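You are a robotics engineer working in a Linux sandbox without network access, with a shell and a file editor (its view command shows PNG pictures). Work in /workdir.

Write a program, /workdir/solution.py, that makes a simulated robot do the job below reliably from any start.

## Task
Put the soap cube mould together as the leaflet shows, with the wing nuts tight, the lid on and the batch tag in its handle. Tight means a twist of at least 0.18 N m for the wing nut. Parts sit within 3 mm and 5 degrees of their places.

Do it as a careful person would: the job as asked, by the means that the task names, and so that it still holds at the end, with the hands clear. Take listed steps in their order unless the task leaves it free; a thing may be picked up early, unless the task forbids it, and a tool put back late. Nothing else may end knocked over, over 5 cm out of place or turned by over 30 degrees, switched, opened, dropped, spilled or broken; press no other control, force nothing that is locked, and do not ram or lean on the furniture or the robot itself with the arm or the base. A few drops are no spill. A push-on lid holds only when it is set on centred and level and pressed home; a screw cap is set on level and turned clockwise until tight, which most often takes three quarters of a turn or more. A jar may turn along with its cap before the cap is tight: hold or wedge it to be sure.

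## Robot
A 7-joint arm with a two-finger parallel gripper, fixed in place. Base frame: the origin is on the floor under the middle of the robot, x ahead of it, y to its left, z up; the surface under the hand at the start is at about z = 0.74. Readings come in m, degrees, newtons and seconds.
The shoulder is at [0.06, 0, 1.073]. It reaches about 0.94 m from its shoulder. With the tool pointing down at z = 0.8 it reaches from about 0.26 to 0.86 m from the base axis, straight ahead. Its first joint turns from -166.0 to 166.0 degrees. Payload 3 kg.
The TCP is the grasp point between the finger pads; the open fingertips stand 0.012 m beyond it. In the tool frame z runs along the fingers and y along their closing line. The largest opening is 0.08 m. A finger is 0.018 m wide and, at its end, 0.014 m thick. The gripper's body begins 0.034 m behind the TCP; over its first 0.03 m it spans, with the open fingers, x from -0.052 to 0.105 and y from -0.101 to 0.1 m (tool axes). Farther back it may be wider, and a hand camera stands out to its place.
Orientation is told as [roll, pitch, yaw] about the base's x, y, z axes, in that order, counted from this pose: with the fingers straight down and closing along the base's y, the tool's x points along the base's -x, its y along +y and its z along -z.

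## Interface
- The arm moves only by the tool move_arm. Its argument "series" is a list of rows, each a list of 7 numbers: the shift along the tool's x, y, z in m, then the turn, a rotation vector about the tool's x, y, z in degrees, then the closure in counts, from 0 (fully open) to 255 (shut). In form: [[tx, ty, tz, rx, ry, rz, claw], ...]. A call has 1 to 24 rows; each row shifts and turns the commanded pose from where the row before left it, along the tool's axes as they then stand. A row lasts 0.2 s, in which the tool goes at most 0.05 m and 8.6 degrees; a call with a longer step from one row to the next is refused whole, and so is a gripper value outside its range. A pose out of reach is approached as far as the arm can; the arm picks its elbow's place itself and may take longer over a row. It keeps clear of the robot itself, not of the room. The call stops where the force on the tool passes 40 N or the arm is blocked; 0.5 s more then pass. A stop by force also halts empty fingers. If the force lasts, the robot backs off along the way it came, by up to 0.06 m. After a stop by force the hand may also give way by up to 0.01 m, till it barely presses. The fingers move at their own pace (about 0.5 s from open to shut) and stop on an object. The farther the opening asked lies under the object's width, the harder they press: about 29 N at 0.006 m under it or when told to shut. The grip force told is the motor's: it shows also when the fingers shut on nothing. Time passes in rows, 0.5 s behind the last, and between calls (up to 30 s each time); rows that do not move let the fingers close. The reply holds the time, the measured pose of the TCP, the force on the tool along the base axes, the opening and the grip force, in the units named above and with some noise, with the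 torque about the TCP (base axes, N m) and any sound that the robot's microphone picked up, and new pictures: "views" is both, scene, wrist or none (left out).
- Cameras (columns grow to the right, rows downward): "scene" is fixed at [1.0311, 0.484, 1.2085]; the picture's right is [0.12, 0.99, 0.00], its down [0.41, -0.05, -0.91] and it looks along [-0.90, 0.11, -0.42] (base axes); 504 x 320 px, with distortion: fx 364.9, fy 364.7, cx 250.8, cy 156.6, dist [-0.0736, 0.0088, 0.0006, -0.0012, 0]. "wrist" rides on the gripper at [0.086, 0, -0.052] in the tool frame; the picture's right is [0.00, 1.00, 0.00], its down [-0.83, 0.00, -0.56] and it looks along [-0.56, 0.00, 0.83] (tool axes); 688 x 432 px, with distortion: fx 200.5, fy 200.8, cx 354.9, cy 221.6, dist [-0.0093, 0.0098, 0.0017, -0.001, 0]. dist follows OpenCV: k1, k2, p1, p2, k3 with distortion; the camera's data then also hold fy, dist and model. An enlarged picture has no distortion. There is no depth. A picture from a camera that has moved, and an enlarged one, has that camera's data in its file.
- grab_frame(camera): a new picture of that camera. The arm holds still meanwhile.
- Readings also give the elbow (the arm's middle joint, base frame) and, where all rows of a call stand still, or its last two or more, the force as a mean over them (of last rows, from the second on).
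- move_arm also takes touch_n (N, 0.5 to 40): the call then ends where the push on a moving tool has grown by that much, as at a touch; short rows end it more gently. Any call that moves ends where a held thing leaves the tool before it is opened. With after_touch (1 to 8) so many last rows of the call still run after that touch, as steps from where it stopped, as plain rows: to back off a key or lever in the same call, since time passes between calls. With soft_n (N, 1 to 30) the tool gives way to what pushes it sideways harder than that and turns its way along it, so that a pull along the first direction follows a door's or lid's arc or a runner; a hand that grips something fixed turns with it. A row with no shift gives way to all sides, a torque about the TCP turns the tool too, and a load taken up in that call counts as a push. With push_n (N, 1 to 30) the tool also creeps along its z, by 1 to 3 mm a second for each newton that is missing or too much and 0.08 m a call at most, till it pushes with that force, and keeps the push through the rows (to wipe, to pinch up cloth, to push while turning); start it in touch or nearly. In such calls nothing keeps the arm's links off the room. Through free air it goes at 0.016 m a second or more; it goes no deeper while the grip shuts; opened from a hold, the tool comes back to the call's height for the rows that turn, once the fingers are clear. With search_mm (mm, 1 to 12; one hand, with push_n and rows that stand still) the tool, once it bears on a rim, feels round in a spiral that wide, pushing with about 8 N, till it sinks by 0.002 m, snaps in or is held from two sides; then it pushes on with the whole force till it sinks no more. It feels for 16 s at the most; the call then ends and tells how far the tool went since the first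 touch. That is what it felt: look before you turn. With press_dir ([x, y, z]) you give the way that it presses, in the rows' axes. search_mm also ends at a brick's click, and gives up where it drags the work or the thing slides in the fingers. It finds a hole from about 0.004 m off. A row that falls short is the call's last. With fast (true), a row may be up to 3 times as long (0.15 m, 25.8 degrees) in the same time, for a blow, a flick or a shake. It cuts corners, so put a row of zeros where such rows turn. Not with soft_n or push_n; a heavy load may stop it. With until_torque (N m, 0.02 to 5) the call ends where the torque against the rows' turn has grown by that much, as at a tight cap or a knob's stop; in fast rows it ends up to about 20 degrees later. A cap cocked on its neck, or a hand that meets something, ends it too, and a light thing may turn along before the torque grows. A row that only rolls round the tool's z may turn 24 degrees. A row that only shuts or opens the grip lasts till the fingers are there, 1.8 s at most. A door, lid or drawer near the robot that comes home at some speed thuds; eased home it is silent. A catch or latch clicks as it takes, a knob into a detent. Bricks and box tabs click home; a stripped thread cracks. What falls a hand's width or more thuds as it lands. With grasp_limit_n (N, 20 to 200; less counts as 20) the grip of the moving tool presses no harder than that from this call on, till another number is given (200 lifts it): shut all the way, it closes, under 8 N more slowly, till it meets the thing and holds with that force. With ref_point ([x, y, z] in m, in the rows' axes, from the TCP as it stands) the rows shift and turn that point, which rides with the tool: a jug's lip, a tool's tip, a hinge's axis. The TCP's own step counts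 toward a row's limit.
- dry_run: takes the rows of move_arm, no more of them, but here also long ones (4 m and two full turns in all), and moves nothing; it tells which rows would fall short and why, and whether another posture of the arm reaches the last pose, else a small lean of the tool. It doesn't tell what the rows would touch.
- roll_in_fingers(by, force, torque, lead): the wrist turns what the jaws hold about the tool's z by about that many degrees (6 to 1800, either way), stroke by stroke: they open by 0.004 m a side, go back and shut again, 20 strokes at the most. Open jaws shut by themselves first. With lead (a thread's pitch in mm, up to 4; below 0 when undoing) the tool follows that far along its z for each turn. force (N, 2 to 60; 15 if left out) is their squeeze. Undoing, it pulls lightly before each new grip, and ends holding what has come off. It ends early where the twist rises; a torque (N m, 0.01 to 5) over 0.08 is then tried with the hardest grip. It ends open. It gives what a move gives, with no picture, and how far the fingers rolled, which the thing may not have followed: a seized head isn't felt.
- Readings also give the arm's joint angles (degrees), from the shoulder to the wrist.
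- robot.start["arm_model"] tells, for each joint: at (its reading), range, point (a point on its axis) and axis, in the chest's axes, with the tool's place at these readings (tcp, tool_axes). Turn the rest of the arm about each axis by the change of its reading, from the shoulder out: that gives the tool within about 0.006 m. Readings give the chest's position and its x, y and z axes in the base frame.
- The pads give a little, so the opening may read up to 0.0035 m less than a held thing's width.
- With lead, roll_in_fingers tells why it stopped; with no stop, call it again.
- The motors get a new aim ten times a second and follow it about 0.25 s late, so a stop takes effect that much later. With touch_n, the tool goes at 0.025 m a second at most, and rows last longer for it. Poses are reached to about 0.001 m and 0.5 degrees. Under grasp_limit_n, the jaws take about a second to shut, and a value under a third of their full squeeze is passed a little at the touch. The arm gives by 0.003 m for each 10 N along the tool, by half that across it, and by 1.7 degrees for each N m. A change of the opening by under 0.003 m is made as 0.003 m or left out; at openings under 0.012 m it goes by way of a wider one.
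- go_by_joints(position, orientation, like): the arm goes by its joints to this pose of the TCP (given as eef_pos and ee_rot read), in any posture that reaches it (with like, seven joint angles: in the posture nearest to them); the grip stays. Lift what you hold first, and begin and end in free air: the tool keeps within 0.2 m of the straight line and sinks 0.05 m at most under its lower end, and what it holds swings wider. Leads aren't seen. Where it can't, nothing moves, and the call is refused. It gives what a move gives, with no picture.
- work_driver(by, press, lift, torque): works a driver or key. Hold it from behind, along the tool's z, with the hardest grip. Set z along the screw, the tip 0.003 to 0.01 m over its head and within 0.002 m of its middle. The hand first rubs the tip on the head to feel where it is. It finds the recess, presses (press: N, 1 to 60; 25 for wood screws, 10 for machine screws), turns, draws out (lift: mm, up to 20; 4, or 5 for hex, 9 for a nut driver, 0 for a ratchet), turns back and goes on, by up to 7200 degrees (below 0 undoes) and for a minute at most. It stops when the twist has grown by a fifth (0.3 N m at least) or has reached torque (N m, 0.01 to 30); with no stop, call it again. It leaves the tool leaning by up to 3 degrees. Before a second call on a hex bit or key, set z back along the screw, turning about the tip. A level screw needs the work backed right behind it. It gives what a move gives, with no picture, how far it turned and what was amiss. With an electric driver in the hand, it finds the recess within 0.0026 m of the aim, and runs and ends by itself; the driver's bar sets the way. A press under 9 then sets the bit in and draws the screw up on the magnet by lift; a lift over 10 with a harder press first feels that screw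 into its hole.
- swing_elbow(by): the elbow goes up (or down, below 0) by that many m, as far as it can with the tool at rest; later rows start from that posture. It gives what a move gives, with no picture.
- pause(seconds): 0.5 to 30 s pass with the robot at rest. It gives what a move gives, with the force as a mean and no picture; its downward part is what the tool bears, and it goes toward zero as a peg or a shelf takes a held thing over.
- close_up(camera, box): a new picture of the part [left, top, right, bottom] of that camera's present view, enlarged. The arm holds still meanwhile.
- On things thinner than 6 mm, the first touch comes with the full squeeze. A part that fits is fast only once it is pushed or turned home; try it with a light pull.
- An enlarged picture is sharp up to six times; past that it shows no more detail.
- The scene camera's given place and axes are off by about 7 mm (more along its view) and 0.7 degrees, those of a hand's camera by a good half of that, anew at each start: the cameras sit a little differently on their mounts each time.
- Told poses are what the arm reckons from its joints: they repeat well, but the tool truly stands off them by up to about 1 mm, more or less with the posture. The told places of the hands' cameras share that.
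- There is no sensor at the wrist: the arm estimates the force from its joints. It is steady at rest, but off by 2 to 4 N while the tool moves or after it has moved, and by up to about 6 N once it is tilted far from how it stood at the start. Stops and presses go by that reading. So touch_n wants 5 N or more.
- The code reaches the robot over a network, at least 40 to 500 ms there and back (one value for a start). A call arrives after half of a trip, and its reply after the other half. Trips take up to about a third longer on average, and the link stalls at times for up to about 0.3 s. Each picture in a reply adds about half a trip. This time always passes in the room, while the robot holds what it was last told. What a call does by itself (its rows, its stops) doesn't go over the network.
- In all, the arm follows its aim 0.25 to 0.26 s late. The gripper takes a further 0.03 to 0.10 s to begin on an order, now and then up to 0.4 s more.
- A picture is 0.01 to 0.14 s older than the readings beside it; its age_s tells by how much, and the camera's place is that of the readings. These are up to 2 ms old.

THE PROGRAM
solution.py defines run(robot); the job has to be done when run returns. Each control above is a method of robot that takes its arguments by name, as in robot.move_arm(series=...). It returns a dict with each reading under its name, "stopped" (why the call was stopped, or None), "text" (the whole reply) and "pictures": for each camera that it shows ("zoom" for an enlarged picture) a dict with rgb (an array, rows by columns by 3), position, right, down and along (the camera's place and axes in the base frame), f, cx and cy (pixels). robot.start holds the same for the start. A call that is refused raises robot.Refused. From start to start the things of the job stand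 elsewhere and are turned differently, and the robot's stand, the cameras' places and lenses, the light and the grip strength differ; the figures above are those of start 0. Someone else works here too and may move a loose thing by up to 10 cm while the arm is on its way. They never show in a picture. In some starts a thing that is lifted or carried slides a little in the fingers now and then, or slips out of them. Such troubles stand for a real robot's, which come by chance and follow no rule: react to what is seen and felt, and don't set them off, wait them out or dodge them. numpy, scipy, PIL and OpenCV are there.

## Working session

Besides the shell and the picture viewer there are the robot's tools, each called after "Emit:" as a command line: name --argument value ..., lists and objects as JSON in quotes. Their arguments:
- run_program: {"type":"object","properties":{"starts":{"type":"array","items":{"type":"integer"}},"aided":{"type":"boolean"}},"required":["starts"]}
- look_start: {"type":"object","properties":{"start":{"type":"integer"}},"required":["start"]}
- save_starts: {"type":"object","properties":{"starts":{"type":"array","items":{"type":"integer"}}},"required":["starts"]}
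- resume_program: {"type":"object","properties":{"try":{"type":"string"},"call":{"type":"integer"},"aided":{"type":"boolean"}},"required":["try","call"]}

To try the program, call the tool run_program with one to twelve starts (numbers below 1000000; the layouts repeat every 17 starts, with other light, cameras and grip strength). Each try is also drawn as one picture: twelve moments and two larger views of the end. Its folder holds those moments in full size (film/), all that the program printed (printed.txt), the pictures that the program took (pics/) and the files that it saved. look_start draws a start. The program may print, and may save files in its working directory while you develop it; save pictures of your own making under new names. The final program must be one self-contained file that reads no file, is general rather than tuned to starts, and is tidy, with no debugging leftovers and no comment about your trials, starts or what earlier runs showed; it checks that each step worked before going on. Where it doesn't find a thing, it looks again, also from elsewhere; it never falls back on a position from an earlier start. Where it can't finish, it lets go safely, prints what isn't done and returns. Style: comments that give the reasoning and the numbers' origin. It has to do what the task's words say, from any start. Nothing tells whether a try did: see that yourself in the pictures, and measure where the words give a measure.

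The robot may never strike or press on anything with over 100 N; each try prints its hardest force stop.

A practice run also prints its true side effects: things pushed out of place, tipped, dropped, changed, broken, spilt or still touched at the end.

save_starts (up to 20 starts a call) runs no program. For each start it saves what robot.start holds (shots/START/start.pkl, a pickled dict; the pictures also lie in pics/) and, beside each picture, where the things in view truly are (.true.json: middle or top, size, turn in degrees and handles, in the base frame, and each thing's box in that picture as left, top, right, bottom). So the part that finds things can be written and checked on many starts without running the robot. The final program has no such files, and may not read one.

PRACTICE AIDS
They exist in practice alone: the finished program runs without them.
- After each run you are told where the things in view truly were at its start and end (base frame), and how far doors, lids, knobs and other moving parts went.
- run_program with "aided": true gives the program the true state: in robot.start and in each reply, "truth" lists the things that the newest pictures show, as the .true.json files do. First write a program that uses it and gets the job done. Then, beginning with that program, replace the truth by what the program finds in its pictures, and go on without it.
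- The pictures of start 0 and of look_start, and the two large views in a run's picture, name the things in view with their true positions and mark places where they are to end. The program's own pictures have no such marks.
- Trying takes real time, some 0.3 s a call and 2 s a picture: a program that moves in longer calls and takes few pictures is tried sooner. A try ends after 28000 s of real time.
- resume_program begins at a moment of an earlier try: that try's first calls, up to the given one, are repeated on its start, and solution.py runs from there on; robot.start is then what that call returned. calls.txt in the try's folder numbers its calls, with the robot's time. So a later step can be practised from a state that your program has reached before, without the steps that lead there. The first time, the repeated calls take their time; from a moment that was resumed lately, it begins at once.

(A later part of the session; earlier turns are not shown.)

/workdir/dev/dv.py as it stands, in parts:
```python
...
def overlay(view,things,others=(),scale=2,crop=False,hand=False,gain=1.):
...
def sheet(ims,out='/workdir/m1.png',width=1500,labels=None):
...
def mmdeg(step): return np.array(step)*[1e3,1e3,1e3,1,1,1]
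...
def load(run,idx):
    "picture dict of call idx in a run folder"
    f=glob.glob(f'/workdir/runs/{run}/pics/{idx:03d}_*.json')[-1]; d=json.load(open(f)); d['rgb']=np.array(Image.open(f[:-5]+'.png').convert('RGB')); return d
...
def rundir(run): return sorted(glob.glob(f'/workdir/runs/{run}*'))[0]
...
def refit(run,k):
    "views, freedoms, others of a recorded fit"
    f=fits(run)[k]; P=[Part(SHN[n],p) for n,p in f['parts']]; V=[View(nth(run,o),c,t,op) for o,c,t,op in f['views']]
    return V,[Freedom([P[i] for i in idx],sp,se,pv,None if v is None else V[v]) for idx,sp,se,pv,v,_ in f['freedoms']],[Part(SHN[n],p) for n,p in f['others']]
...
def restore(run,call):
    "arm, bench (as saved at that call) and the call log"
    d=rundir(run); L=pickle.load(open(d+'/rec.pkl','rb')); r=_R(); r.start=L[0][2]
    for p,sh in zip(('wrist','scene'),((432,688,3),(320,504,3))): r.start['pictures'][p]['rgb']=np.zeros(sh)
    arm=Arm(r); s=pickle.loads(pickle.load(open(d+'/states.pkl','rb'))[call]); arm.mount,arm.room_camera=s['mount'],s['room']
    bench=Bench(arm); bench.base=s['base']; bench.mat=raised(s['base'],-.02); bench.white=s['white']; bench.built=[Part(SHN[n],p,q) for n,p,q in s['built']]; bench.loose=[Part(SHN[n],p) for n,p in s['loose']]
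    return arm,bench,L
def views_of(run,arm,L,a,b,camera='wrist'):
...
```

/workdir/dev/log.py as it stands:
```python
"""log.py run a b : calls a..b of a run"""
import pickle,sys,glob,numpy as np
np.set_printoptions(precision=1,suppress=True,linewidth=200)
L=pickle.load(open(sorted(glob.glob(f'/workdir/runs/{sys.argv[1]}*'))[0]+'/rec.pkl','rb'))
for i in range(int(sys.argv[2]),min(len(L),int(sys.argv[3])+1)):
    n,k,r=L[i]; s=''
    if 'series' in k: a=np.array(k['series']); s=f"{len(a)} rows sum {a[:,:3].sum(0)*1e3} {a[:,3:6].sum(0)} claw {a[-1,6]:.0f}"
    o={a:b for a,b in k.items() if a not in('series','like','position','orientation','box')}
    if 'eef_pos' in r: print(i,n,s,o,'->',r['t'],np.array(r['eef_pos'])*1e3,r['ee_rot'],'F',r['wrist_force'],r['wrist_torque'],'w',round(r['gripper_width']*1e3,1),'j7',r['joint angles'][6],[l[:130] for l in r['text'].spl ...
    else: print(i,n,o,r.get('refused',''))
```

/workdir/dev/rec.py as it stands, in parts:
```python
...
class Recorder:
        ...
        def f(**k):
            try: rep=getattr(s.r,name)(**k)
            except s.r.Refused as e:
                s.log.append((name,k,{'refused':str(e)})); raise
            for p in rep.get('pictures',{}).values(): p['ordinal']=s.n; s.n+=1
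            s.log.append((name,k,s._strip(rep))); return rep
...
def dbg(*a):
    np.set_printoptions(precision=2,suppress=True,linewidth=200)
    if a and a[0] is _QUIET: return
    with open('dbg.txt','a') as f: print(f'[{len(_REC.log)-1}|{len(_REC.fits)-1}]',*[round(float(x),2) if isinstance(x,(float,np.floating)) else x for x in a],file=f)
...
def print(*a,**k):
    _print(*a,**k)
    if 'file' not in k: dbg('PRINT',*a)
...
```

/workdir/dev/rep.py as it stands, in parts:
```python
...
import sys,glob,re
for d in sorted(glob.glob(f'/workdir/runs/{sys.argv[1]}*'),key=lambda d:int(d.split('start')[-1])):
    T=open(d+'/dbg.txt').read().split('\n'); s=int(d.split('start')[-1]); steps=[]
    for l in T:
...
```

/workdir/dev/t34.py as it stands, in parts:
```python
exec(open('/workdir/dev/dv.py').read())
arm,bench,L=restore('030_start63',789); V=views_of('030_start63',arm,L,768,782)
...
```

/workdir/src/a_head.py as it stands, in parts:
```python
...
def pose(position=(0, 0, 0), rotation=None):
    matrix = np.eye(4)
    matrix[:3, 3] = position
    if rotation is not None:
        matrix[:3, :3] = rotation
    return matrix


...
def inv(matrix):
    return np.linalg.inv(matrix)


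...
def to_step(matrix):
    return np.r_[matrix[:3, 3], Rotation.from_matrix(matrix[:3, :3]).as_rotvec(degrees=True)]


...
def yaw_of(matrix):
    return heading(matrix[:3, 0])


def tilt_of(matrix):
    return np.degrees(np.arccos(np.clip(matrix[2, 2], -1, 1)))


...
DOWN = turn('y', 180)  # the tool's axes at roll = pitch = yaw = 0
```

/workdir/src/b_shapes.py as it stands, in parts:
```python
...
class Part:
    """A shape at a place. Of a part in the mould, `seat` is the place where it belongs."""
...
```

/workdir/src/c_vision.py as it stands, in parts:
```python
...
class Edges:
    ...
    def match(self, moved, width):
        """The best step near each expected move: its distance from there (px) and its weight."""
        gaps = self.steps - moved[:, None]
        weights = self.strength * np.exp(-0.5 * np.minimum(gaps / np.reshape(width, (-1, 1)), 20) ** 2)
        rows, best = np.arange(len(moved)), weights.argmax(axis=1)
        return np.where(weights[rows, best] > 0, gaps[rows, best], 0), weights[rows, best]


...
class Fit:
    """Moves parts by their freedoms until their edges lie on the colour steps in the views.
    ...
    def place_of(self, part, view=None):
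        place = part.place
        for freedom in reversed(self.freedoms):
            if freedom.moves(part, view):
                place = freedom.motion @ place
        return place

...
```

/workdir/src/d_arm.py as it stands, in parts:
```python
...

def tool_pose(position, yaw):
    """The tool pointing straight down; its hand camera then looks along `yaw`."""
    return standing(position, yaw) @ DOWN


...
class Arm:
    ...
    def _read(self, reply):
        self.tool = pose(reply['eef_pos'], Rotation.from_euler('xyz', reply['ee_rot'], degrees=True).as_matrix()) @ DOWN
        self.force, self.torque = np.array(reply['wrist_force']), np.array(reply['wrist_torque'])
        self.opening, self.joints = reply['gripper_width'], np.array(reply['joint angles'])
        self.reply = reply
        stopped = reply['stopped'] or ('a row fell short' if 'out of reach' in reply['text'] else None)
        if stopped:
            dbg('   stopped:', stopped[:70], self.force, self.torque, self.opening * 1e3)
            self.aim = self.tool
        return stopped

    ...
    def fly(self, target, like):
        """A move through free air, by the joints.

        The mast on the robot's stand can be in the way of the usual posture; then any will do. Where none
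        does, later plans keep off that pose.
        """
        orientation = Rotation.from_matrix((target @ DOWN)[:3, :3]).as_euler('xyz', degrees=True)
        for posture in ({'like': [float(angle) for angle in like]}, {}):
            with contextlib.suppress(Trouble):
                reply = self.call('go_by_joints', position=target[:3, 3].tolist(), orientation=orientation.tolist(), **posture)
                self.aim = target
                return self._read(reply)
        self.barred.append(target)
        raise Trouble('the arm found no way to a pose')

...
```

```bash
cd /workdir && cat > dev/ev.py <<'E'
"ev.py RUN a b: dbg lines between calls a and b, without the routine ones"
import sys,glob,re
d=sorted(glob.glob(f'/workdir/runs/{sys.argv[1]}*'))[0]; a,b=map(int,sys.argv[2:4])
for l in open(d+'/dbg.txt'):
    m=re.match(r'\[(\d+)\|',l)
    if m and a<=int(m[1])<=b and not re.search(r'changed by as much|torque grew| free | pull | turned |in hand|  mould \[|spots|  down | at nut|on stud',l) or (m and a<=int(m[1])<=b and len(sys.argv)>4):
        print(re.sub(r' +',' ',re.sub(r'np.float64|the commanded pose is( now the measured one)?|the arm was stopped on its way|; looking again','',l.strip()))[:150])
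E
python3 dev/ev.py 043_start69 500 650; echo; python3 dev/ev.py 043_start69 1005 1066; echo 70; python3 dev/ev.py 043_start70 740 805; python3 dev/ev.py 043_start70 880 895
```

```text
[517|260] tight True stroke 10 lean 0 [-0.04 -0.02 0.66] [ 0. -1. -2.6] 112.2 15.6
[525|284] nut [285.24 692.06 830.26] tilt 0.46 xtilt 0.28 yaw -33.84 low 830.19 0.85
[525|284] ===== nut [-0.12 -0.07] pitch 0.0 yaws 352.47 88.47 t 797.2
[529|285] over nut [-0.17 -0.02 0. 0. 0. -0.03] 0.81
[535|285] lifted 31.5 [ 0.1 -1.1 -4.1]
[537|285] stopped: the held thing left the tool; now the measured o [ 0.7 -0.4 -0.6] [0.12 0.1 0.09] 0.0
[537|285] PRINT : the held thing left the tool; 
[541|292] mould again [ 0.79 -0.68 0.22 -0.08 -0.16 -0.01] [(0.82), (0.82), (0.27), (0.82), (0.18), (0.51), (0.29)]
[563|318] nut [363.91 386.09 746.2 ] tilt 37.88 xtilt -34.48 yaw -46.97 low 741.19 0.84
[571|342] nut [450.94 415.65 750.27] tilt 0.93 xtilt -0.93 yaw -108.02 low 750.13 0.76
[579|366] nut [275.49 462. 750.26] tilt 0.24 xtilt -0.01 yaw -158.42 low 750.23 0.83
[579|366] survey 5 views, missing []
[579|366] ===== nut [-0.12 -0.07] pitch 0.0 yaws 352.39 88.39 t 907.0
[584|367] over nut [ 0.15 0.11 0. -0. 0. 0. ] 0.0
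[584|367] PRINT a wing nut is not where it was
[588|374] mould again [ 0.12 -0.05 0.3 -0.12 -0.12 0.02] [(0.82), (0.82), (0.27), (0.82), (0.19), (0.5), (0.26)]
[613|400] nut [363.92 386.02 746.65] tilt 37.9 xtilt -34.48 yaw -46.92 low 741.64 0.84
[621|424] nut [237.1 427.36 750.53] tilt 0.51 xtilt -0.09 yaw 21.62 low 750.46 0.82
[629|448] nut [450.98 415.54 750.43] tilt 0.68 xtilt -0.65 yaw -108.19 low 750.33 0.79
[629|448] survey 6 views, missing []
[629|448] ===== nut [-0.12 -0.07] pitch 0.0 yaws 352.37 88.37 t 1006.4
[634|449] over nut [ 0.1 -0.41 -0. 0. -0. 0.05] 0.76
[640|449] lifted 31.5 [-0.7 2. -2.7]
[642|449] stopped: the held thing left the tool; now the measured o [ 1.1 -0.5 -1.3] [-0.01 0.12 0.09] 0.0
[642|449] PRINT : the held thing left the tool; 
[646|456] mould again [-0.12 0.14 0.66 -0.05 -0.16 0.01] [(0.83), (0.83), (0.27), (0.83), (0.17), (0.52), (0.28)]

[1009|733] nut [285.93 551.89 830.65] tilt 0.39 xtilt 0.25 yaw -35.38 low 830.59 0.85
[1009|733] ===== lid grasp 0 0 0 yaw 172 way 180.0 t 1803.3
[1013|734] part [ 0.65 -0.09 0.63 0.14 0.08 -0.06] 0.74 0.7 412
[1018|734] lifted 18.9 [ 0.8 0.8 -4.5] [-0.03 -0.02 0.03]
[1027|742] mould again [ 0.52 -0.69 0.41 -0.02 -0.05 -0.04] [(0.47), (0.11), (0.08), (0.13), (0.09), (0.12), (0.09)]
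[1028|742] stopped: the held thing left the tool; now the measured o [ 1.3 2.9 -2.2] [-0.26 -0.03 0.04] 0.0
[1028|742] PRINT : the held thing left the tool; 
[1032|749] mould again [-0.07 0.08 0.41 -0. -0.06 -0.04] [(0.51), (0.51), (0.19), (0.26), (0.23), (0.26), (0.22)]
[1050|752] survey 6 views, missing ['lid']
[1065|755] survey 11 views, missing ['lid']
[1065|755] PRINT no lid was found
70
[743|413] nut [ 64.61 794.51 829.17] tilt 1.26 xtilt -1.24 yaw 171.17 low 828.99 0.84
[743|413] ===== nut [ 0.12 -0.07] pitch 0.0 yaws 328.95 64.95 t 1479.7
[743|413] right nut 33.0 tilt 123.26 leans 50 50 swing 180 [335.7 507.06 748.72]
[747|414] over nut [ 0.08 -0.36 -0. 0. 0. -0.47] 0.71
[753|414] lifted 31.5 [ 1.7 -2.8 -1.8]
[756|414] PRINT the arm found no way to a pose
[764|421] mould again [ 0.6 -0.64 0.7 0.12 0.1 -0.02] [(0.78), (0.78), (0.17), (0.78), (0.26), (0.46), (0.16)]
[786|447] nut [375.75 472.77 752.31] tilt 123.46 xtilt -0.38 yaw -7.09 low 740.34 0.75
[786|447] survey 5 views, missing []
[786|447] ===== nut [ 0.12 -0.07] pitch 0.0 yaws 328.89 64.89 t 1562.3
[786|447] right nut 33.0 tilt 123.46 leans 50 50 swing 180 [463.66 503.76 748.72]
[791|448] over nut [ 0.07 -0.47 -0. -0. 0. -0.69] 0.71
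[797|448] lifted 31.5 [ 3.5 -3.9 0.6]
[800|448] PRINT the arm found no way to a pose
[882|516] over nut [ 0.6 -0.07 -0. 0. 0. 0.08] 0.71
[888|516] lifted 31.5 [ 2.9 -6.2 0.2]
[892|516] stopped: a row fell short [ 1.6 -5.3 2. ] [ 0.2 0.08 -0.05] 31.5
[892|516] PRINT : a row fell short
```

```bash
cd /workdir && cat > dev/t36.py <<'E'
exec(open('/workdir/dev/dv.py').read())
np.set_printoptions(precision=0)
for d in sorted(glob.glob('/workdir/runs/043*')+glob.glob('/workdir/runs/030*')):
    if '41' in d[-3:]: continue
    L=pickle.load(open(d+'/rec.pkl','rb')); J=None; out=[]
    for i,(n,k,r) in enumerate(L):
        if n=='go_by_joints':
            T=pose(k['position'],Rotation.from_euler('xyz',k['orientation'],degrees=True).as_matrix())@DOWN
            lean=tilt_of(T@DOWN)
            if ('refused' in r and 'like' in k) or ('like' not in k and 'refused' not in r) or (lean>28 and 'like' in k):
                out.append(f"{i} {'REF' if 'refused' in r else 'ok '} {'like' if 'like' in k else 'any '} {np.array(k['position'])*1e3} lean {lean:.0f} from {J} to {np.array(k['like']) if 'like' in k else ''} got {np.array(r.get('joint angles',[]))} {r.get('refused','')[25:60]}")
        if 'joint angles' in r: J=np.array(r['joint angles'])
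    if out: print(d[-7:]); print('\n'.join(o.replace('.','').replace('  ',' ').replace('  ',' ') for o in out[:9]))
E
python3 dev/t36.py
```

```text
start37
661 ok like [520 592 950] lean 50 from [ 36 12 8 127 22 26 -54] to [ 64 78 -3 43 -45 81 -58] got [ 56 58 14 54 -59 92 -61] 
767 ok like [241 416 950] lean 50 from [ 90 36 4 73 -3 71 -46] to [ 54 26 6 144 143 41 5] got [ 80 -9 -14 153 120 21 40] 
778 REF like [331 452 950] lean 50 from [ 78 -9 -11 153 120 21 40] to [ 29 34 24 130 129 28 -172] got [] thing moved
779 ok any [331 452 950] lean 50 from [ 78 -9 -11 153 120 21 40] to got [ -38 -21 93 143 110 45 -124] 
start44
951 ok like [-31 515 950] lean 50 from [ 34 12 18 131 30 20 -59] to [109 48 -0 95 -26 82 -20] got [ 97 30 16 97 -31 100 -22] 
start55
873 REF like [-250 613 950] lean 0 from [ 74 1 -6 123 0 56 -49] to [116 25 0 105 0 50 -74] got [] thing moved
874 ok any [-250 613 950] lean 0 from [ 74 1 -6 123 0 56 -49] to got [101 33 19 92 -12 57 -66] 
start63
659 ok like [609 569 950] lean 35 from [ 38 54 4 54 -4 72 -135] to [ 53 62 -6 73 -46 32 -89] got [ 61 43 -15 81 -29 39 -105] 
start66
88 REF like [-273 589 950] lean 0 from [89 34 -4 88 2 58 85] to [122 25 0 105 0 50 -62] got [] thing moved
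89 ok any [-273 589 950] lean 0 from [89 34 -4 88 2 58 85] to got [ 88 35 38 95 -25 59 -49] 
403 REF like [-313 590 1030] lean 20 from [ 94 22 3 107 -1 51 7] to [122 25 0 105 0 50 32] got [] thing moved
404 ok any [-313 590 1030] lean 20 from [ 94 22 3 107 -1 51 7] to got [102 49 32 55 -12 98 38] 
817 REF like [-282 690 950] lean 0 from [ 90 4 -20 119 2 57 -49] to [113 25 0 105 0 50 -20] got [] thing moved
818 ok any [-282 690 950] lean 0 from [ 90 4 -20 119 2 57 -49] to got [114 49 4 62 -3 69 -15] 
start68
708 ok like [ 10 463 950] lean 50 from [ 60 -6 1 150 46 20 -77] to [110 38 -2 116 -36 69 -21] got [ 97 16 13 118 -36 87 -29] 
start69
878 ok like [284 425 950] lean 35 from [ 58 0 -6 138 0 42 108] to [ 59 27 4 135 127 20 -155] got [ 14 -7 50 149 81 21 -102] 
start70
744 ok like [373 458 950] lean 50 from [ 86 45 2 58 -2 77 -46] to [ 42 35 10 126 138 31 12] got [ 19 8 38 135 113 17 45] 
755 REF like [334 496 950] lean 50 from [ 20 8 37 135 114 17 45] to [ 63 33 -3 125 144 32 -162] got [] thing moved
757 ok like [373 458 950] lean 50 from [ 20 8 37 135 114 17 45] to [ 42 35 10 126 139 31 11] got [ 20 8 37 135 114 17 45] 
788 ok like [374 458 950] lean 50 from [ 54 7 -0 129 0 44 -48] to [ 42 35 10 126 137 31 12] got [ 19 8 38 135 112 18 46] 
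799 REF like [462 493 950] lean 50 from [ 17 8 40 135 113 17 45] to [ 33 42 16 110 120 23 -156] got [] thing moved
801 ok like [374 458 950] lean 50 from [ 17 8 40 135 113 17 45] to [ 42 35 10 126 138 31 12] got [ 17 8 40 135 113 17 45] 
835 ok like [374 458 950] lean 50 from [ 53 7 0 129 0 44 -48] to [ 42 35 10 126 137 31 12] got [ 18 8 38 135 113 17 45] 
846 REF like [398 494 950] lean 50 from [ 17 8 40 135 114 17 44] to [ 32 40 22 116 135 21 -170] got [] thing moved
848 ok like [374 457 950] lean 50 from [ 17 8 40 135 114 17 44] to [ 42 35 10 126 138 31 12] got [ 17 8 40 135 114 17 44] 
start73
624 REF like [-278 563 1030] lean 20 from [ 82 53 2 55 -2 72 -46] to [121 25 0 105 0 50 30] got [] thing moved
625 ok any [-278 563 1030] lean 20 from [ 82 53 2 55 -2 72 -46] to got [96 38 32 74 -8 90 35] 
762 REF like [-278 563 1030] lean 20 from [ 82 53 2 56 -2 72 -47] to [121 25 0 105 0 50 30] got [] thing moved
763 ok any [-278 563 1030] lean 20 from [ 82 53 2 56 -2 72 -47] to got [95 37 33 74 -8 90 36] 
929 ok like [550 549 950] lean 50 from [ 52 2 -8 140 30 23 -59] to [ 63 68 -7 61 -46 71 -55] got [ 71 50 -18 70 -36 75 -66] 
1035 ok like [321 357 950] lean 50 from [ 90 -3 0 128 0 55 -49] to [ 40 26 6 145 130 42 7] got [ 61 -11 -10 156 104 28 45] 
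1046 REF like [270 400 950] lean 50 from [ 57 -11 -6 156 104 29 46] to [ 36 26 18 144 142 36 -179] got [] thing moved
1048 ok like [321 356 950] lean 50 from [ 57 -11 -6 156 104 29 46] to [ 39 26 6 145 130 42 7] got [ 57 -11 -6 156 104 29 45] 
1240 ok like [321 357 950] lean 50 from [ 65 63 4 36 -4 80 -46] to [ 39 26 6 145 130 42 7] got [ 60 -11 -10 156 104 28 46] 
start76
388 REF like [-301 620 1026] lean 20 from [ 92 34 6 88 -4 56 -171] to [120 25 0 105 0 50 30] got [] thing moved
389 ok any [-301 620 1026] lean 20 from [ 92 34 6 88 -4 56 -171] to got [108 58 26 35 -11 106 34] 
621 ok like [237 586 950] lean 35 from [ 98 13 -3 108 1 59 -48] to [ 77 39 0 113 110 13 51] got [109 17 -34 126 76 21 92] 
632 REF like [-32 511 950] lean 35 from [108 16 -34 126 76 21 92] to [145 39 -36 127 149 17 56] got [] thing moved
633 ok any [-32 511 950] lean 35 from [108 16 -34 126 76 21 92] to got [125 5 -12 141 88 -7 104] 
636 ok like [237 585 950] lean 35 from [124 6 -11 140 93 -8 100] to [ 76 39 0 113 111 13 51] got [110 17 -36 126 76 21 92] 
818 ok like [243 494 950] lean 50 from [ 52 1 14 137 -0 42 -48] to [ 39 36 20 125 72 40 30] got [ 18 10 40 134 62 50 52] 
829 REF like [244 485 950] lean 50 from [ 18 10 40 133 61 50 51] to [ 53 31 10 132 118 36 -163] got [] thing moved
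831 ok like [243 494 950] lean 50 from [ 18 10 40 133 61 50 51] to [ 39 36 20 125 72 40 30] got [ 15 11 44 134 61 50 52] 
start80
634 ok like [608 571 950] lean 35 from [ 37 54 5 52 -4 73 -136] to [ 53 62 -6 73 -46 32 -89] got [ 61 44 -15 81 -29 39 -104] 
738 ok like [646 656 950] lean 35 from [ 80 20 5 96 -2 63 -46] to [ 50 83 -3 39 -15 25 -151] got [ 40 60 16 57 -36 34 -145] 
749 ok like [461 419 950] lean 35 from [ 40 60 16 57 -36 34 -145] to [ 57 39 -4 108 -39 54 -40] got [ 71 22 -17 110 -29 66 -53] 
start81
840 ok like [ 29 524 950] lean 50 from [ 80 1 9 137 -0 42 -49] to [108 34 -4 126 -83 47 -27] got [ 90 8 16 134 -71 56 -48] 
851 ok like [ 6 500 950] lean 40 from [ 86 8 19 134 -71 55 -49] to [ 103 28 -6 133 144 24 -159] got [ 89 -0 13 143 104 9 -115] 
start82
1 REF like [ 158 692 1051] lean 20 from [ 56 -47 52 138 36 77 89] to [ 82 25 0 105 0 50 0] got [] thing moved
3 REF like [142 714 951] lean 0 from [ 56 -47 52 138 36 77 89] to [ 83 25 0 105 0 50 83] got [] thing moved
5 REF like [208 715 950] lean 20 from [ 56 -47 52 138 36 77 89] to [ 78 25 0 105 0 50 78] got [] thing moved
7 REF like [144 637 950] lean 20 from [ 56 -47 52 138 36 77 89] to [ 82 25 0 105 0 50 -8] got [] thing moved
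9 REF like [144 710 951] lean 0 from [ 56 -47 52 138 36 77 89] to [ 83 25 0 105 0 50 -7] got [] thing moved
11 REF like [ 82 711 950] lean 20 from [ 56 -47 52 138 36 77 89] to [ 88 25 0 105 0 50 -92] got [] thing moved
13 REF like [148 711 951] lean 0 from [ 56 -47 52 138 36 77 89] to [ 83 25 0 105 0 50 -98] got [] thing moved
start84
648 ok like [387 454 950] lean 50 from [ 53 54 4 53 -4 73 -125] to [ 39 35 11 125 120 32 -161] got [ 33 7 19 135 97 28 -128] 
754 ok like [527 416 950] lean 50 from [ 71 7 13 117 -2 56 -47] to [ 27 42 11 112 105 30 30] got [ 41 16 -3 123 89 34 58] 
765 REF like [354 448 950] lean 50 from [ 41 16 -3 123 89 34 58] to [ 37 32 15 129 138 30 -171] got [] thing moved
767 ok like [526 416 950] lean 50 from [ 41 16 -3 123 89 34 58] to [ 27 42 11 112 106 30 30] got [ 41 16 -3 123 89 34 58] 
809 ok like [526 416 950] lean 50 from [ 33 32 1 92 -0 57 -47] to [ 27 42 11 112 106 31 30] got [ 42 16 -5 123 89 35 58] 
820 REF like [418 448 950] lean 50 from [ 40 16 -3 123 88 34 58] to [ 15 41 32 120 127 19 -174] got [] thing moved
822 ok like [526 415 950] lean 50 from [ 40 16 -3 123 88 34 58] to [ 28 42 10 112 106 31 30] got [ 40 16 -3 123 88 34 58] 
861 ok like [642 413 950] lean 50 from [ 33 32 1 92 -1 57 -47] to [ 21 55 10 90 71 41 -129] got [ 4 35 29 100 51 40 -108] 
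872 ok like [ 56 465 950] lean 50 from [ 4 34 28 101 52 40 -108] to [105 37 -2 118 -40 67 -22] got [ 97 14 8 122 -38 84 -32] 
```

```bash
cd /workdir && echo 73; python3 dev/ev.py 043_start73 280 393 x | grep '=====\|down\|part  \|lifted' | awk 'NR<9||NR%4==0' | cut -c1-110; python3 dev/ev.py 043_start73 640 700 | tail -9;  python3 dev/ev.py 043_start73 1085 1125| cut -c1-120; python3 dev/ev.py 043_start73 1500 1562 x| cut -c1-130; echo 74;  python3 dev/ev.py 043_start74 815 875 x | grep -v 'stopped: st'| cut -c1-150
```

```text
73
[284|108] down (0, 0.7, 0) [ 0.26 0.24 3.85 0.17 -0.35 -0.22] [0.8 0.2 1.4]
[289|110] down (0, -0.7, 0) [-0.22 -0.5 4.91 -0.1 0.13 0.05] [0. 0.1 2.1]
[294|112] down (0.7, 0, 0) [ 0.24 0.17 5.55 -0.1 -0.03 0.22] [ 1.2 -1.5 2. ]
[299|114] down (-0.7, 0, 0) [-0.1 0.37 5.63 -0.09 -0.2 -0.37] [0.1 0.4 1.9]
[304|116] down (0, 0, 0.4) [-0.05 0.08 5.45 -0.04 -0.47 0.23] [0.5 0.7 2.8]
[309|118] down (0, 0, -0.4) [-0.13 -0.09 6.12 0.28 0.15 -0.26] [ 1.1 -0.4 2.1]
[314|120] down (0.7, 0.7, 0) [-0.4 0.7 6.18 0.25 0.32 -0.07] [ 1. -0.5 2.2]
[319|122] down (-0.7, -0.7, 0) [ 0.13 -0.61 5.51 -0.18 -0.16 0.08] [-0.1 -0.9 1.5]
[339|130] down (0, 0, 0) [-0.38 0.11 5.09 0.27 -0.17 0.06] [ 0.5 -1.2 1.1]
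[359|138] down (0.7, 0, 0) [ 1.22 -0.53 5.19 0.04 -0.13 -0.08] [ 0.3 -0.4 2. ]
[378|146] down (0.7, 0.7, 0) [ 0.04 -0.01 6.32 -0.08 0.17 0.26] [0.5 0.3 3. ]
[657|410] nut [288.98 460.28 749.78] tilt 1.12 xtilt 0.76 yaw -166.13 low 749.62 0.76
[665|434] nut [320.97 371.86 752.99] tilt 123.06 xtilt -1.65 yaw -0.46 low 740.84 0.79
[673|458] nut [139.72 816.35 746.48] tilt 24.47 xtilt -18.27 yaw -17.1 low 743.07 0.48
[681|482] nut [160.38 812.07 752.6 ] tilt 80.95 xtilt 63.65 yaw -83.16 low 739.56 0.5
[689|506] nut [116.72 819.52 770.98] tilt 114.94 xtilt -48.13 yaw 22.2 low 751.46 0.39
[689|506] survey 11 views, missing ['wing nut']
[694|507] over nut [-1.29 -0.38 -0. 0. -0. 0.07] 0.01
[694|507] PRINT a wing nut is not where it was
[698|514] mould again [ 0.19 -0.61 1.79 -0.01 -0.07 -0.04] [(0.82), (0.82), (0.26), (0.82), (0.16), (0.52), (0.26)]
[1085|991] nut [469.82 472.55 749.63] tilt 0.78 xtilt -0.43 yaw -1.35 low 749.52 0.79
[1085|991] survey 5 views, missing []
[1085|991] ===== nut [-0.12 0.07] pitch 0.0 yaws 353.73 89.73 t 1725.9
[1090|992] over nut [0.37 0.05 0. 0. 0. 0.21] 0.81
[1096|992] lifted 31.3 [0.3 0.2 0.7]
[1098|992] stopped: the held thing left the tool; now the measured o [-0.2 0.4 1.9] [-0.04 -0.08 -0.07] 0.0
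[1098|992] PRINT : the held thing left the tool; 
[1102|999] mould again [-0.18 0.44 0.46 0.21 -0.17 -0.01] [(0.82), (0.82), (0.26), (0.82), (0.17), (0.51), (0.26)]
[1500|1621] spots [236. 188.] [-218. 251.] [264. 238.]
[1507|1645] nut [373.95 807.82 754.7 ] tilt 103.35 xtilt -27.64 yaw -114.0 low 742.2 0.37
[1515|1669] nut [-60.86 865.14 756.29] tilt 77.48 xtilt -76.77 yaw -178.84 low 743.35 0.21
[1523|1693] nut [393.34 872.76 757.15] tilt 75.67 xtilt -47.24 yaw 47.29 low 747.48 0.25
[1523|1693] survey 6 views, missing ['wing nut']
[1539|1695] spots [ 14. 191.] [-10. 193.] [-28. 193.]
[1546|1719] nut [160.72 813.43 751.23] tilt 72.05 xtilt 58.23 yaw -63.05 low 740.72 0.49
[1554|1743] nut [123.57 816.89 771.85] tilt 116.08 xtilt 58.49 yaw -63.78 low 750.79 0.39
[1562|1767] nut [123.3 816.81 771.87] tilt 117.03 xtilt 52.43 yaw -52.75 low 751.24 0.38
[1562|1767] survey 11 views, missing ['wing nut']
[1562|1767] PRINT no wing nut was found
74
[822|464] nut [289.22 647.59 829.96] tilt 0.5 xtilt 0.41 yaw 161.52 low 829.89 0.85
[822|464] ===== lid grasp 0 0 0 yaw 176 way 180.0 t 1463.8
[826|465] part [ 0.08 -0.69 -0.27 0.25 -0. -0.04] 0.73 0.71 412
[831|465] lifted 19.2 [ 0.5 -0.9 -2.4] [-0.2 -0.05 0.09]
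[836|466] mould [ 0.36 -0.58 0.64 -0.13 -0. -0.05] 0.56 | part [-0.14 -0.19 -0.02 0.05 0.1 0.05] 0.67 599
[840|473] mould again [-0.01 -0.85 0.27 0.03 0.02 -0.05] [(0.32), (0.13), (0.15), (0.12), (0.16), (0.08), (0.08)]
[840|473] PRINT the mould was not found again
[848|480] mould again [ 0.06 -0.87 0.3 0.06 0.03 -0.01] [(0.77), (0.77), (0.2), (0.77), (0.32), (0.4), (0.15)]
[863|482] survey 5 views, missing []
[863|482] ===== lid grasp 0 0 0 yaw 176 way 180.0 t 1528.6
[867|483] part [-0.12 -0.5 -0. 0.24 0.01 -0.02] 0.72 0.71 412
[872|483] lifted 0.0 [ 0.5 -0.3 0.2] [-0.17 -0.04 -0.08]
[872|483] PRINT the fingers missed the lid
```

```bash
cd /workdir && cat > dev/t37.py <<'E'
import glob,re,numpy as np
for d in sorted(glob.glob('/workdir/runs/043*')+glob.glob('/workdir/runs/030*')+glob.glob('/workdir/runs/024*')):
    out=[]; cur=None; n=0; call=None
    for l in open(d+'/dbg.txt'):
        if '=====' in l: cur=''.join(w[0] for w in l.split('=====')[1].split('grasp')[0].split('[')[0].split()); call=None
        if 'lifted' in l: call='armed'; n+=1; best=None
        m=re.match(r'\[(\d+)\|\d+\]   mould \[.*\] ([\d.]+) \| part \[(.*)\] ([\d.]+)',l)
        if m and call:
            if call=='armed': call=m[1]
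            if m[1]==call:
                v=np.array(m[3].split(),float)
                if best is None or float(m[4])>best[0]+.03: best=(float(m[4]),v,m[2])
                continue
        if call and call!='armed' and best:
            v=best[1]
            if np.abs(v[[0,2]]).max()>1.6 or abs(v[4])>1.5: out.append(f'{cur}@{call}({v[0]:.0f},{v[2]:.0f},{v[4]:.0f}deg s{best[0]})')
            if cur=='l': out.append(f'[lid {best[2]}]')
            call=None
        if 'left the tool' in l and re.search(r' 0\.0$',l.strip()): out.append(f'DROP:{cur}@{l[1:l.index("|")]}')
    print(d.split('/')[-1],n,*out)
E
python3 dev/t37.py
```

```text
024_start19 22 ld@187(0,5,-9deg s0.65) sd@215(7,-0,-0deg s0.89) [lid 0.62] bt@859(-3,-2,-0deg s0.88)
024_start23 23 sw@139(-0,0,4deg s0.86) ld@187(1,1,-5deg s0.83) sd@283(0,4,-0deg s0.88) [lid 0.57] bt@954(6,4,-12deg s0.88) bt@1095(0,0,-4deg s0.71) bt@1233(1,-7,-10deg s0.87)
024_start26 19 sw@171(-0,6,0deg s0.89) ld@219(-0,2,0deg s0.83) sd@271(-1,12,0deg s0.91) DROP:cb@363
024_start29 2
030_start36 6
030_start37 23 [lid 0.59]
030_start39 5 sw@171(0,6,-0deg s0.88) DROP:sw@193
030_start41 0
030_start44 21 ld@265(1,1,-9deg s0.91) cb@421(1,-11,-0deg s0.89) [lid 0.62]
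030_start55 20 [lid 0.59]
030_start63 18
030_start66 19 n@651(-0,2,0deg s0.85) [lid 0.52]
043_start68 20 [lid 0.56]
043_start69 22 lw@94(-0,4,0deg s0.87) ld@207(0,2,3deg s0.8) sd@261(0,0,-4deg s0.87) cb@374(0,3,0deg s0.87) DROP:n@537 DROP:n@642 l@1023(0,2,0deg s0.73) [lid 0.49] DROP:l@1028
043_start70 22 ld@213(1,0,-6deg s0.79)
043_start73 22 lw@67(-0,6,0deg s0.9) DROP:n@1098
043_start74 23 [lid 0.56] [lid 0.56] [lid 0.56] [lid 0.57]
043_start75 22 DROP:None@48 DROP:None@79 lw@160(1,5,-0deg s0.91) sw@214(-1,4,3deg s0.84) ld@268(-1,3,-9deg s0.69) sd@326(3,9,-7deg s0.87) cb@429(0,4,-0deg s0.92) DROP:l@864 [lid 0.62] bt@928(1,4,0deg s0.93)
043_start76 27 [lid 0.6]
043_start79 20 ld@202(2,0,0deg s0.84) [lid 0.56]
043_start80 22 [lid 0.56]
043_start81 24 ld@180(-4,11,-0deg s0.89) DROP:n@535 [lid 0.57]
043_start82 0
043_start84 28 ld@187(-0,-0,3deg s0.87) DROP:n@462 DROP:n@897 DROP:n@1083
```

```bash
cd /workdir
python3 dev/ev.py 043_start73 590 700 x | grep 'spots\|nut \[' | cut -c1-140; cat > dev/t38.py <<'E'
exec(open('/workdir/dev/dv.py').read())
run='043_start73'; S=pickle.load(open(rundir(run)+'/states.pkl','rb')); print({k:pickle.loads(v)['left'] for k,v in S.items()})
arm,bench,L=restore(run,min(S))
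V=views_of(run,arm,L,22,38); W=views_of(run,arm,L,1563,1600); D=views_of(run,arm,L,380,392)
sheet([V[2].rgb,V[3].rgb,V[4].rgb,D[0].rgb])
E
python3 dev/t38.py
```

```text
[590|264] nut [288.79 460.45 749.52] tilt 0.48 xtilt 0.24 yaw -166.13 low 749.45 0.8
[598|288] nut [321.05 372.01 752.57] tilt 122.76 xtilt -1.66 yaw -0.65 low 740.5 0.78
[606|312] nut [160.17 813.27 754.06] tilt 75.27 xtilt 58.98 yaw -68.61 low 742.86 0.49
[614|336] nut [147.94 804.55 758.82] tilt 67.81 xtilt 20.74 yaw 174.32 low 751.28 0.49
[622|360] nut [116.98 820.57 767.98] tilt 116.23 xtilt -49.01 yaw 21.31 low 748.0 0.38
[642|362] spots [ 290. -245.] [ 144. -164.] [ 174. -249.] [ 328. -155.] [ 2. 192.] [ 20. 188.] [-16. 192.]
[649|386] nut [440.39 385.48 748.49] tilt 94.53 xtilt -18.41 yaw -11.84 low 740.28 0.78
[657|410] nut [288.98 460.28 749.78] tilt 1.12 xtilt 0.76 yaw -166.13 low 749.62 0.76
[665|434] nut [320.97 371.86 752.99] tilt 123.06 xtilt -1.65 yaw -0.46 low 740.84 0.79
[673|458] nut [139.72 816.35 746.48] tilt 24.47 xtilt -18.27 yaw -17.1 low 743.07 0.48
[681|482] nut [160.38 812.07 752.6 ] tilt 80.95 xtilt 63.65 yaw -83.16 low 739.56 0.5
[689|506] nut [116.72 819.52 770.98] tilt 114.94 xtilt -48.13 yaw 22.2 low 751.46 0.39
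[694|507] over nut [-1.29 -0.38 -0. 0. -0. 0.07] 0.01
{38: 18, 85: 17, 112: 16, 143: 15, 170: 14, 197: 13, 224: 12, 251: 11, 420: 11, 447: 10, 474: 9, 501: 8, 523: 7, 560: 6, 827: 6, 917: 5, 1034: 4, 1085: 4, 1238: 4, 1364: 4, 1481: 3, 1654: 3, 1821: 3, 2004: 3, 2179: 3}
```

View /workdir/m1.png

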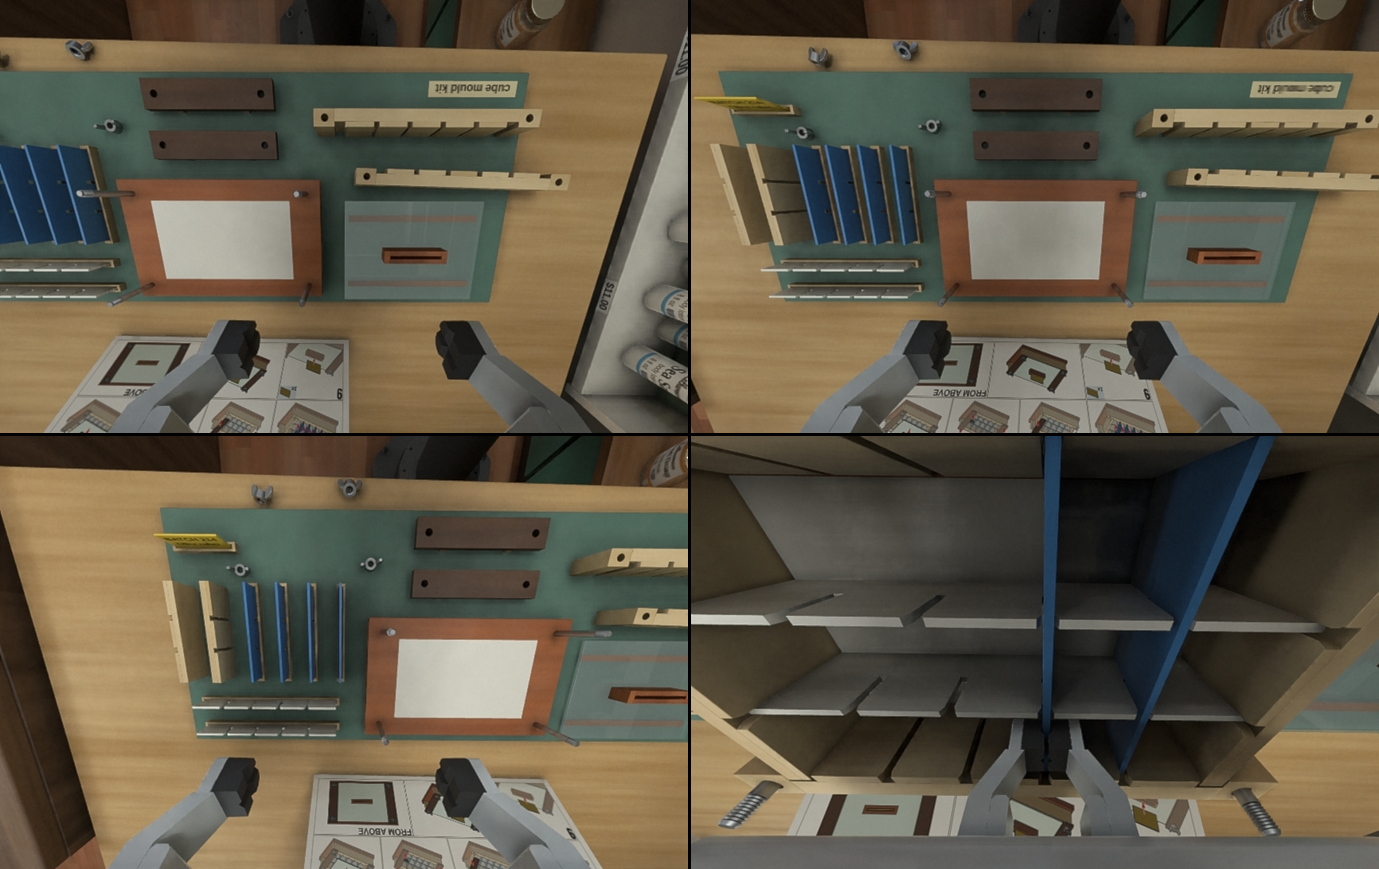

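```bash
cd /workdir && python3 dev/ev.py 043_start73 251 290 x | cut -c1-140 | grep -v 'mould \['; python3 dev/log.py 043_start73 266 283 | grep -v close_up | cut -c1-175; python3 - <<'E'
exec(open('/workdir/dev/dv.py').read())
arm,bench,L=restore('043_start73',827)
for p in bench.loose: print(p.shape.name,(inv(bench.base)@p.place)[:3,3]*1e3,yaw_of(p.place))
for p in bench.built[:8]: print(p.shape.name,mmdeg(to_step(inv(p.seat)@p.place))[[0,1,5]],end='; ')
E
```

```text
[251|97] check [-0.98 -1.31 -0.48 -0.09 0.05 0.03]
[251|97] ===== short divider grasp 40 0 0 yaw 91 way 0.0 t 305.0
[255|98] part [-0.11 -0.18 0.16 -0.07 0.04 0.04] 0.93 0.83 60
[260|98] lifted 2.2 [ 0.1 0.2 -0.6] [ 0.14 -0.08 -0.08]
[269|102] down (0, 0, 0) [ 0.31 -0.34 41.42 -0.18 -0.01 -0.12] [1.6 0.2 2.2]
[272|102] stopped: stopped in row 4: the force on the tool changed by as much as was aske [ 0.5 -0.5 3.7] [-0.14 0.1 -0.04] 2.0
[274|104] down (0, 0, 0) [-0.44 0.32 4.22 0.33 0.7 -0.24] [ 0.5 -0.5 3.7]
[277|104] stopped: stopped in row 4: the force on the tool changed by as much as was aske [0.6 0.3 2.1] [ 0.02 -0.02 -0.05] 2.0
[279|106] down (0, 0, 0) [-0.32 0.21 4.03 0.38 -0.05 0.26] [0.6 0.3 2.1]
[282|106] stopped: stopped in row 4: the force on the tool changed by as much as was aske [0.8 0.2 1.4] [-0.16 0.04 -0.02] 2.0
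[284|108] down (0, 0.7, 0) [ 0.26 0.24 3.85 0.17 -0.35 -0.22] [0.8 0.2 1.4]
[287|108] stopped: stopped in row 4: the force on the tool changed by as much as was aske [0. 0.1 2.1] [ 0.02 -0.04 -0.02] 2.0
[289|110] down (0, -0.7, 0) [-0.22 -0.5 4.91 -0.1 0.13 0.05] [0. 0.1 2.1]
266 move_arm 3 rows sum [ 0.9 -0.2 15.9] [-0.3  0.1 -0.2] claw 255 {} -> 326.6 [121.4 658.6 864.9] [0.2, 0.0, 91.1] F [0.4, -0.2, 1.2] [0.19, -0.08, -0.03] w 2.2 j7 -6.7 
267 move_arm 5 rows sum [-0. -0. 11.] [ 0. -0.  0.] claw 255 {'touch_n': 10} -> 328.1 [121.6 658.4 854.4] [0.2, 0.0, 91.1] F [1.6, 0.2, 2.2] [-0.03, -0.01, -0.03] w 2.2 j7 -6.
270 move_arm 2 rows sum [0.1 0.2 0.1] [-0.1 -0.1 -0. ] claw 255 {} -> 329.7 [121.5 658.4 854.4] [0.2, 0.0, 91.1] F [1.7, 0.3, 2.1] [-0.04, 0.0, -0.02] w 2.2 j7 -6.6 
271 move_arm 8 rows sum [-0.  -0.2 37.3] [-0.  0. -0.] claw 255 {'touch_n': 10} -> 331.9 [121.3 658.3 817.2] [0.2, 0.4, 91.1] F [0.0, 0.8, 4.4] [-0.23, 0.05, 0.03] w 2.0 j7 -6
272 move_arm 4 rows sum [-0. -0.  7.] [-0.  0. -0.] claw 255 {'touch_n': 10} -> 333.4 [121.2 658.6 816.4] [0.2, 0.6, 91.1] F [0.5, -0.5, 3.7] [-0.14, 0.1, -0.04] w 2.0 j7 -6.3
275 move_arm 2 rows sum [ 0.1  0.1 -4.3] [ 0.3 -0.7 -0.2] claw 255 {} -> 335.1 [120.8 657.8 820.8] [0.2, -0.8, 91.6] F [1.7, 0.7, 0.0] [-0.02, 0.02, -0.14] w 2.0 j7 -6.8 
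276 move_arm 1 rows sum [0. 0. 4.] [ 0. -0.  0.] claw 255 {'touch_n': 10} -> 335.9 [120.9 658.1 818. ] [0.2, -0.3, 91.6] F [0.9, 0.9, 5.0] [-0.33, 0.05, -0.05] w 2.0 j7 -6.8 
277 move_arm 4 rows sum [0. 0. 7.] [ 0.  0. -0.] claw 255 {'touch_n': 10} -> 337.5 [120.8 658.4 816.4] [0.2, -0.1, 91.6] F [0.6, 0.3, 2.1] [0.02, -0.02, -0.05] w 2.0 j7 -6.6 [
280 move_arm 2 rows sum [-0.4  0.6 -3. ] [0.4 0.1 0.3] claw 255 {} -> 339.1 [120.8 658.8 819.3] [-0.1, -0.6, 91.1] F [1.3, 0.0, 1.2] [0.02, 0.05, -0.06] w 2.0 j7 -6.0 
281 move_arm 1 rows sum [0.  0.  3.1] [-0. -0.  0.] claw 255 {'touch_n': 10} -> 339.9 [120.8 658.6 816.6] [-0.1, -0.4, 91.1] F [0.4, 0.5, 2.3] [-0.14, -0.05, 0.05] w 2.0 j7 -6
282 move_arm 4 rows sum [0. 0. 7.] [-0.  0.  0.] claw 255 {'touch_n': 10} -> 341.3 [120.9 658.9 816.5] [-0.1, -0.5, 91.1] F [0.8, 0.2, 1.4] [-0.16, 0.04, -0.02] w 2.0 j7 -5.9 
lid [-284.04   21.83  -19.98] 0.9589515425763653
batch tag [ 369.74 -180.81  -20.33] 1.0597379339403632
wing nut [ 293.52 -238.74  -20.34] -11.45788011326529
wing nut [ 242.7  -175.74  -19.22] -167.33181403612932
wing nut [ 173.8  -249.74  -16.28] -0.4425152572270825
long wall [-0.34  0.36  0.03]; long wall [-0.36  0.05  0.07]; short wall [ 0.04 -0.37  0.09]; short wall [1.09 2.49 0.23]; long divider [0.7  0.4  0.01]; long divider [0.94 0.52 0.02]; short divider [0.13 0.62 0.22]; short divider [ 0.63 -0.87  0.11]; 
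```

```bash
cd /workdir && python3 dev/ev.py 043_start73 261 290 x | grep 'mould \[' | sed 's/mould \[.*\] \([0-9.]*\) |/\1/' | cut -c1-140; python3 - <<'E'
exec(open('/workdir/dev/dv.py').read())
run='043_start73'; ims=[]
for k in (99,100):
    V,Fr,O=refit(run,k); f=Fit(V,Fr,O); ims+=[overlay(v,[Part(p.shape,f.place_of(p,v)) for p in f.parts[-1:]],[Part(p.shape,f.place_of(p,v)) for p in f.parts[:-1]],scale=1.2,gain=1.5) for v in f.views]
sheet(ims)
E
```

```text
[265|99] 0.86 part [-0.35 0.5 0.6 0.25 -0.07 0.02] 0.91 160
[265|100] 0.86 part [-0.39 0.5 0.66 0.24 -0.04 0.02] 0.91 160
[269|101] 0.87 part [-0.07 0. 0.05 0.12 0.06 0.01] 0.9 147
[269|102] 0.87 part [-0.09 0. 0.07 0.12 0.09 0.01] 0.9 147
[274|103] 0.86 part [ 0.43 -0.42 -0.52 -0.53 0.07 0.08] 0.73 88
[274|104] 0.86 part [-3.1 -0.13 3.75 -0.16 -0.4 0.02] 0.88 72
[279|105] 0.86 part [ 0.17 0.01 -0.24 -0.02 -0.07 0.01] 0.73 87
[279|106] 0.86 part [-1.49 -0.37 -7.92 -0.31 1.2 -0.02] 0.73 80
[284|107] 0.86 part [ 0.08 0.11 0.1 -0.09 0.08 -0.08] 0.74 84
[284|108] 0.86 part [ 0.44 -0.02 -7.94 -0.22 1.3 -0.21] 0.73 84
[289|109] 0.86 part [ 0.34 -0.12 -0.56 -0.13 0.27 0.13] 0.75 84
[289|110] 0.86 part [-1.45 0.12 4.61 0.15 0.29 0.1 ] 0.89 73
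```

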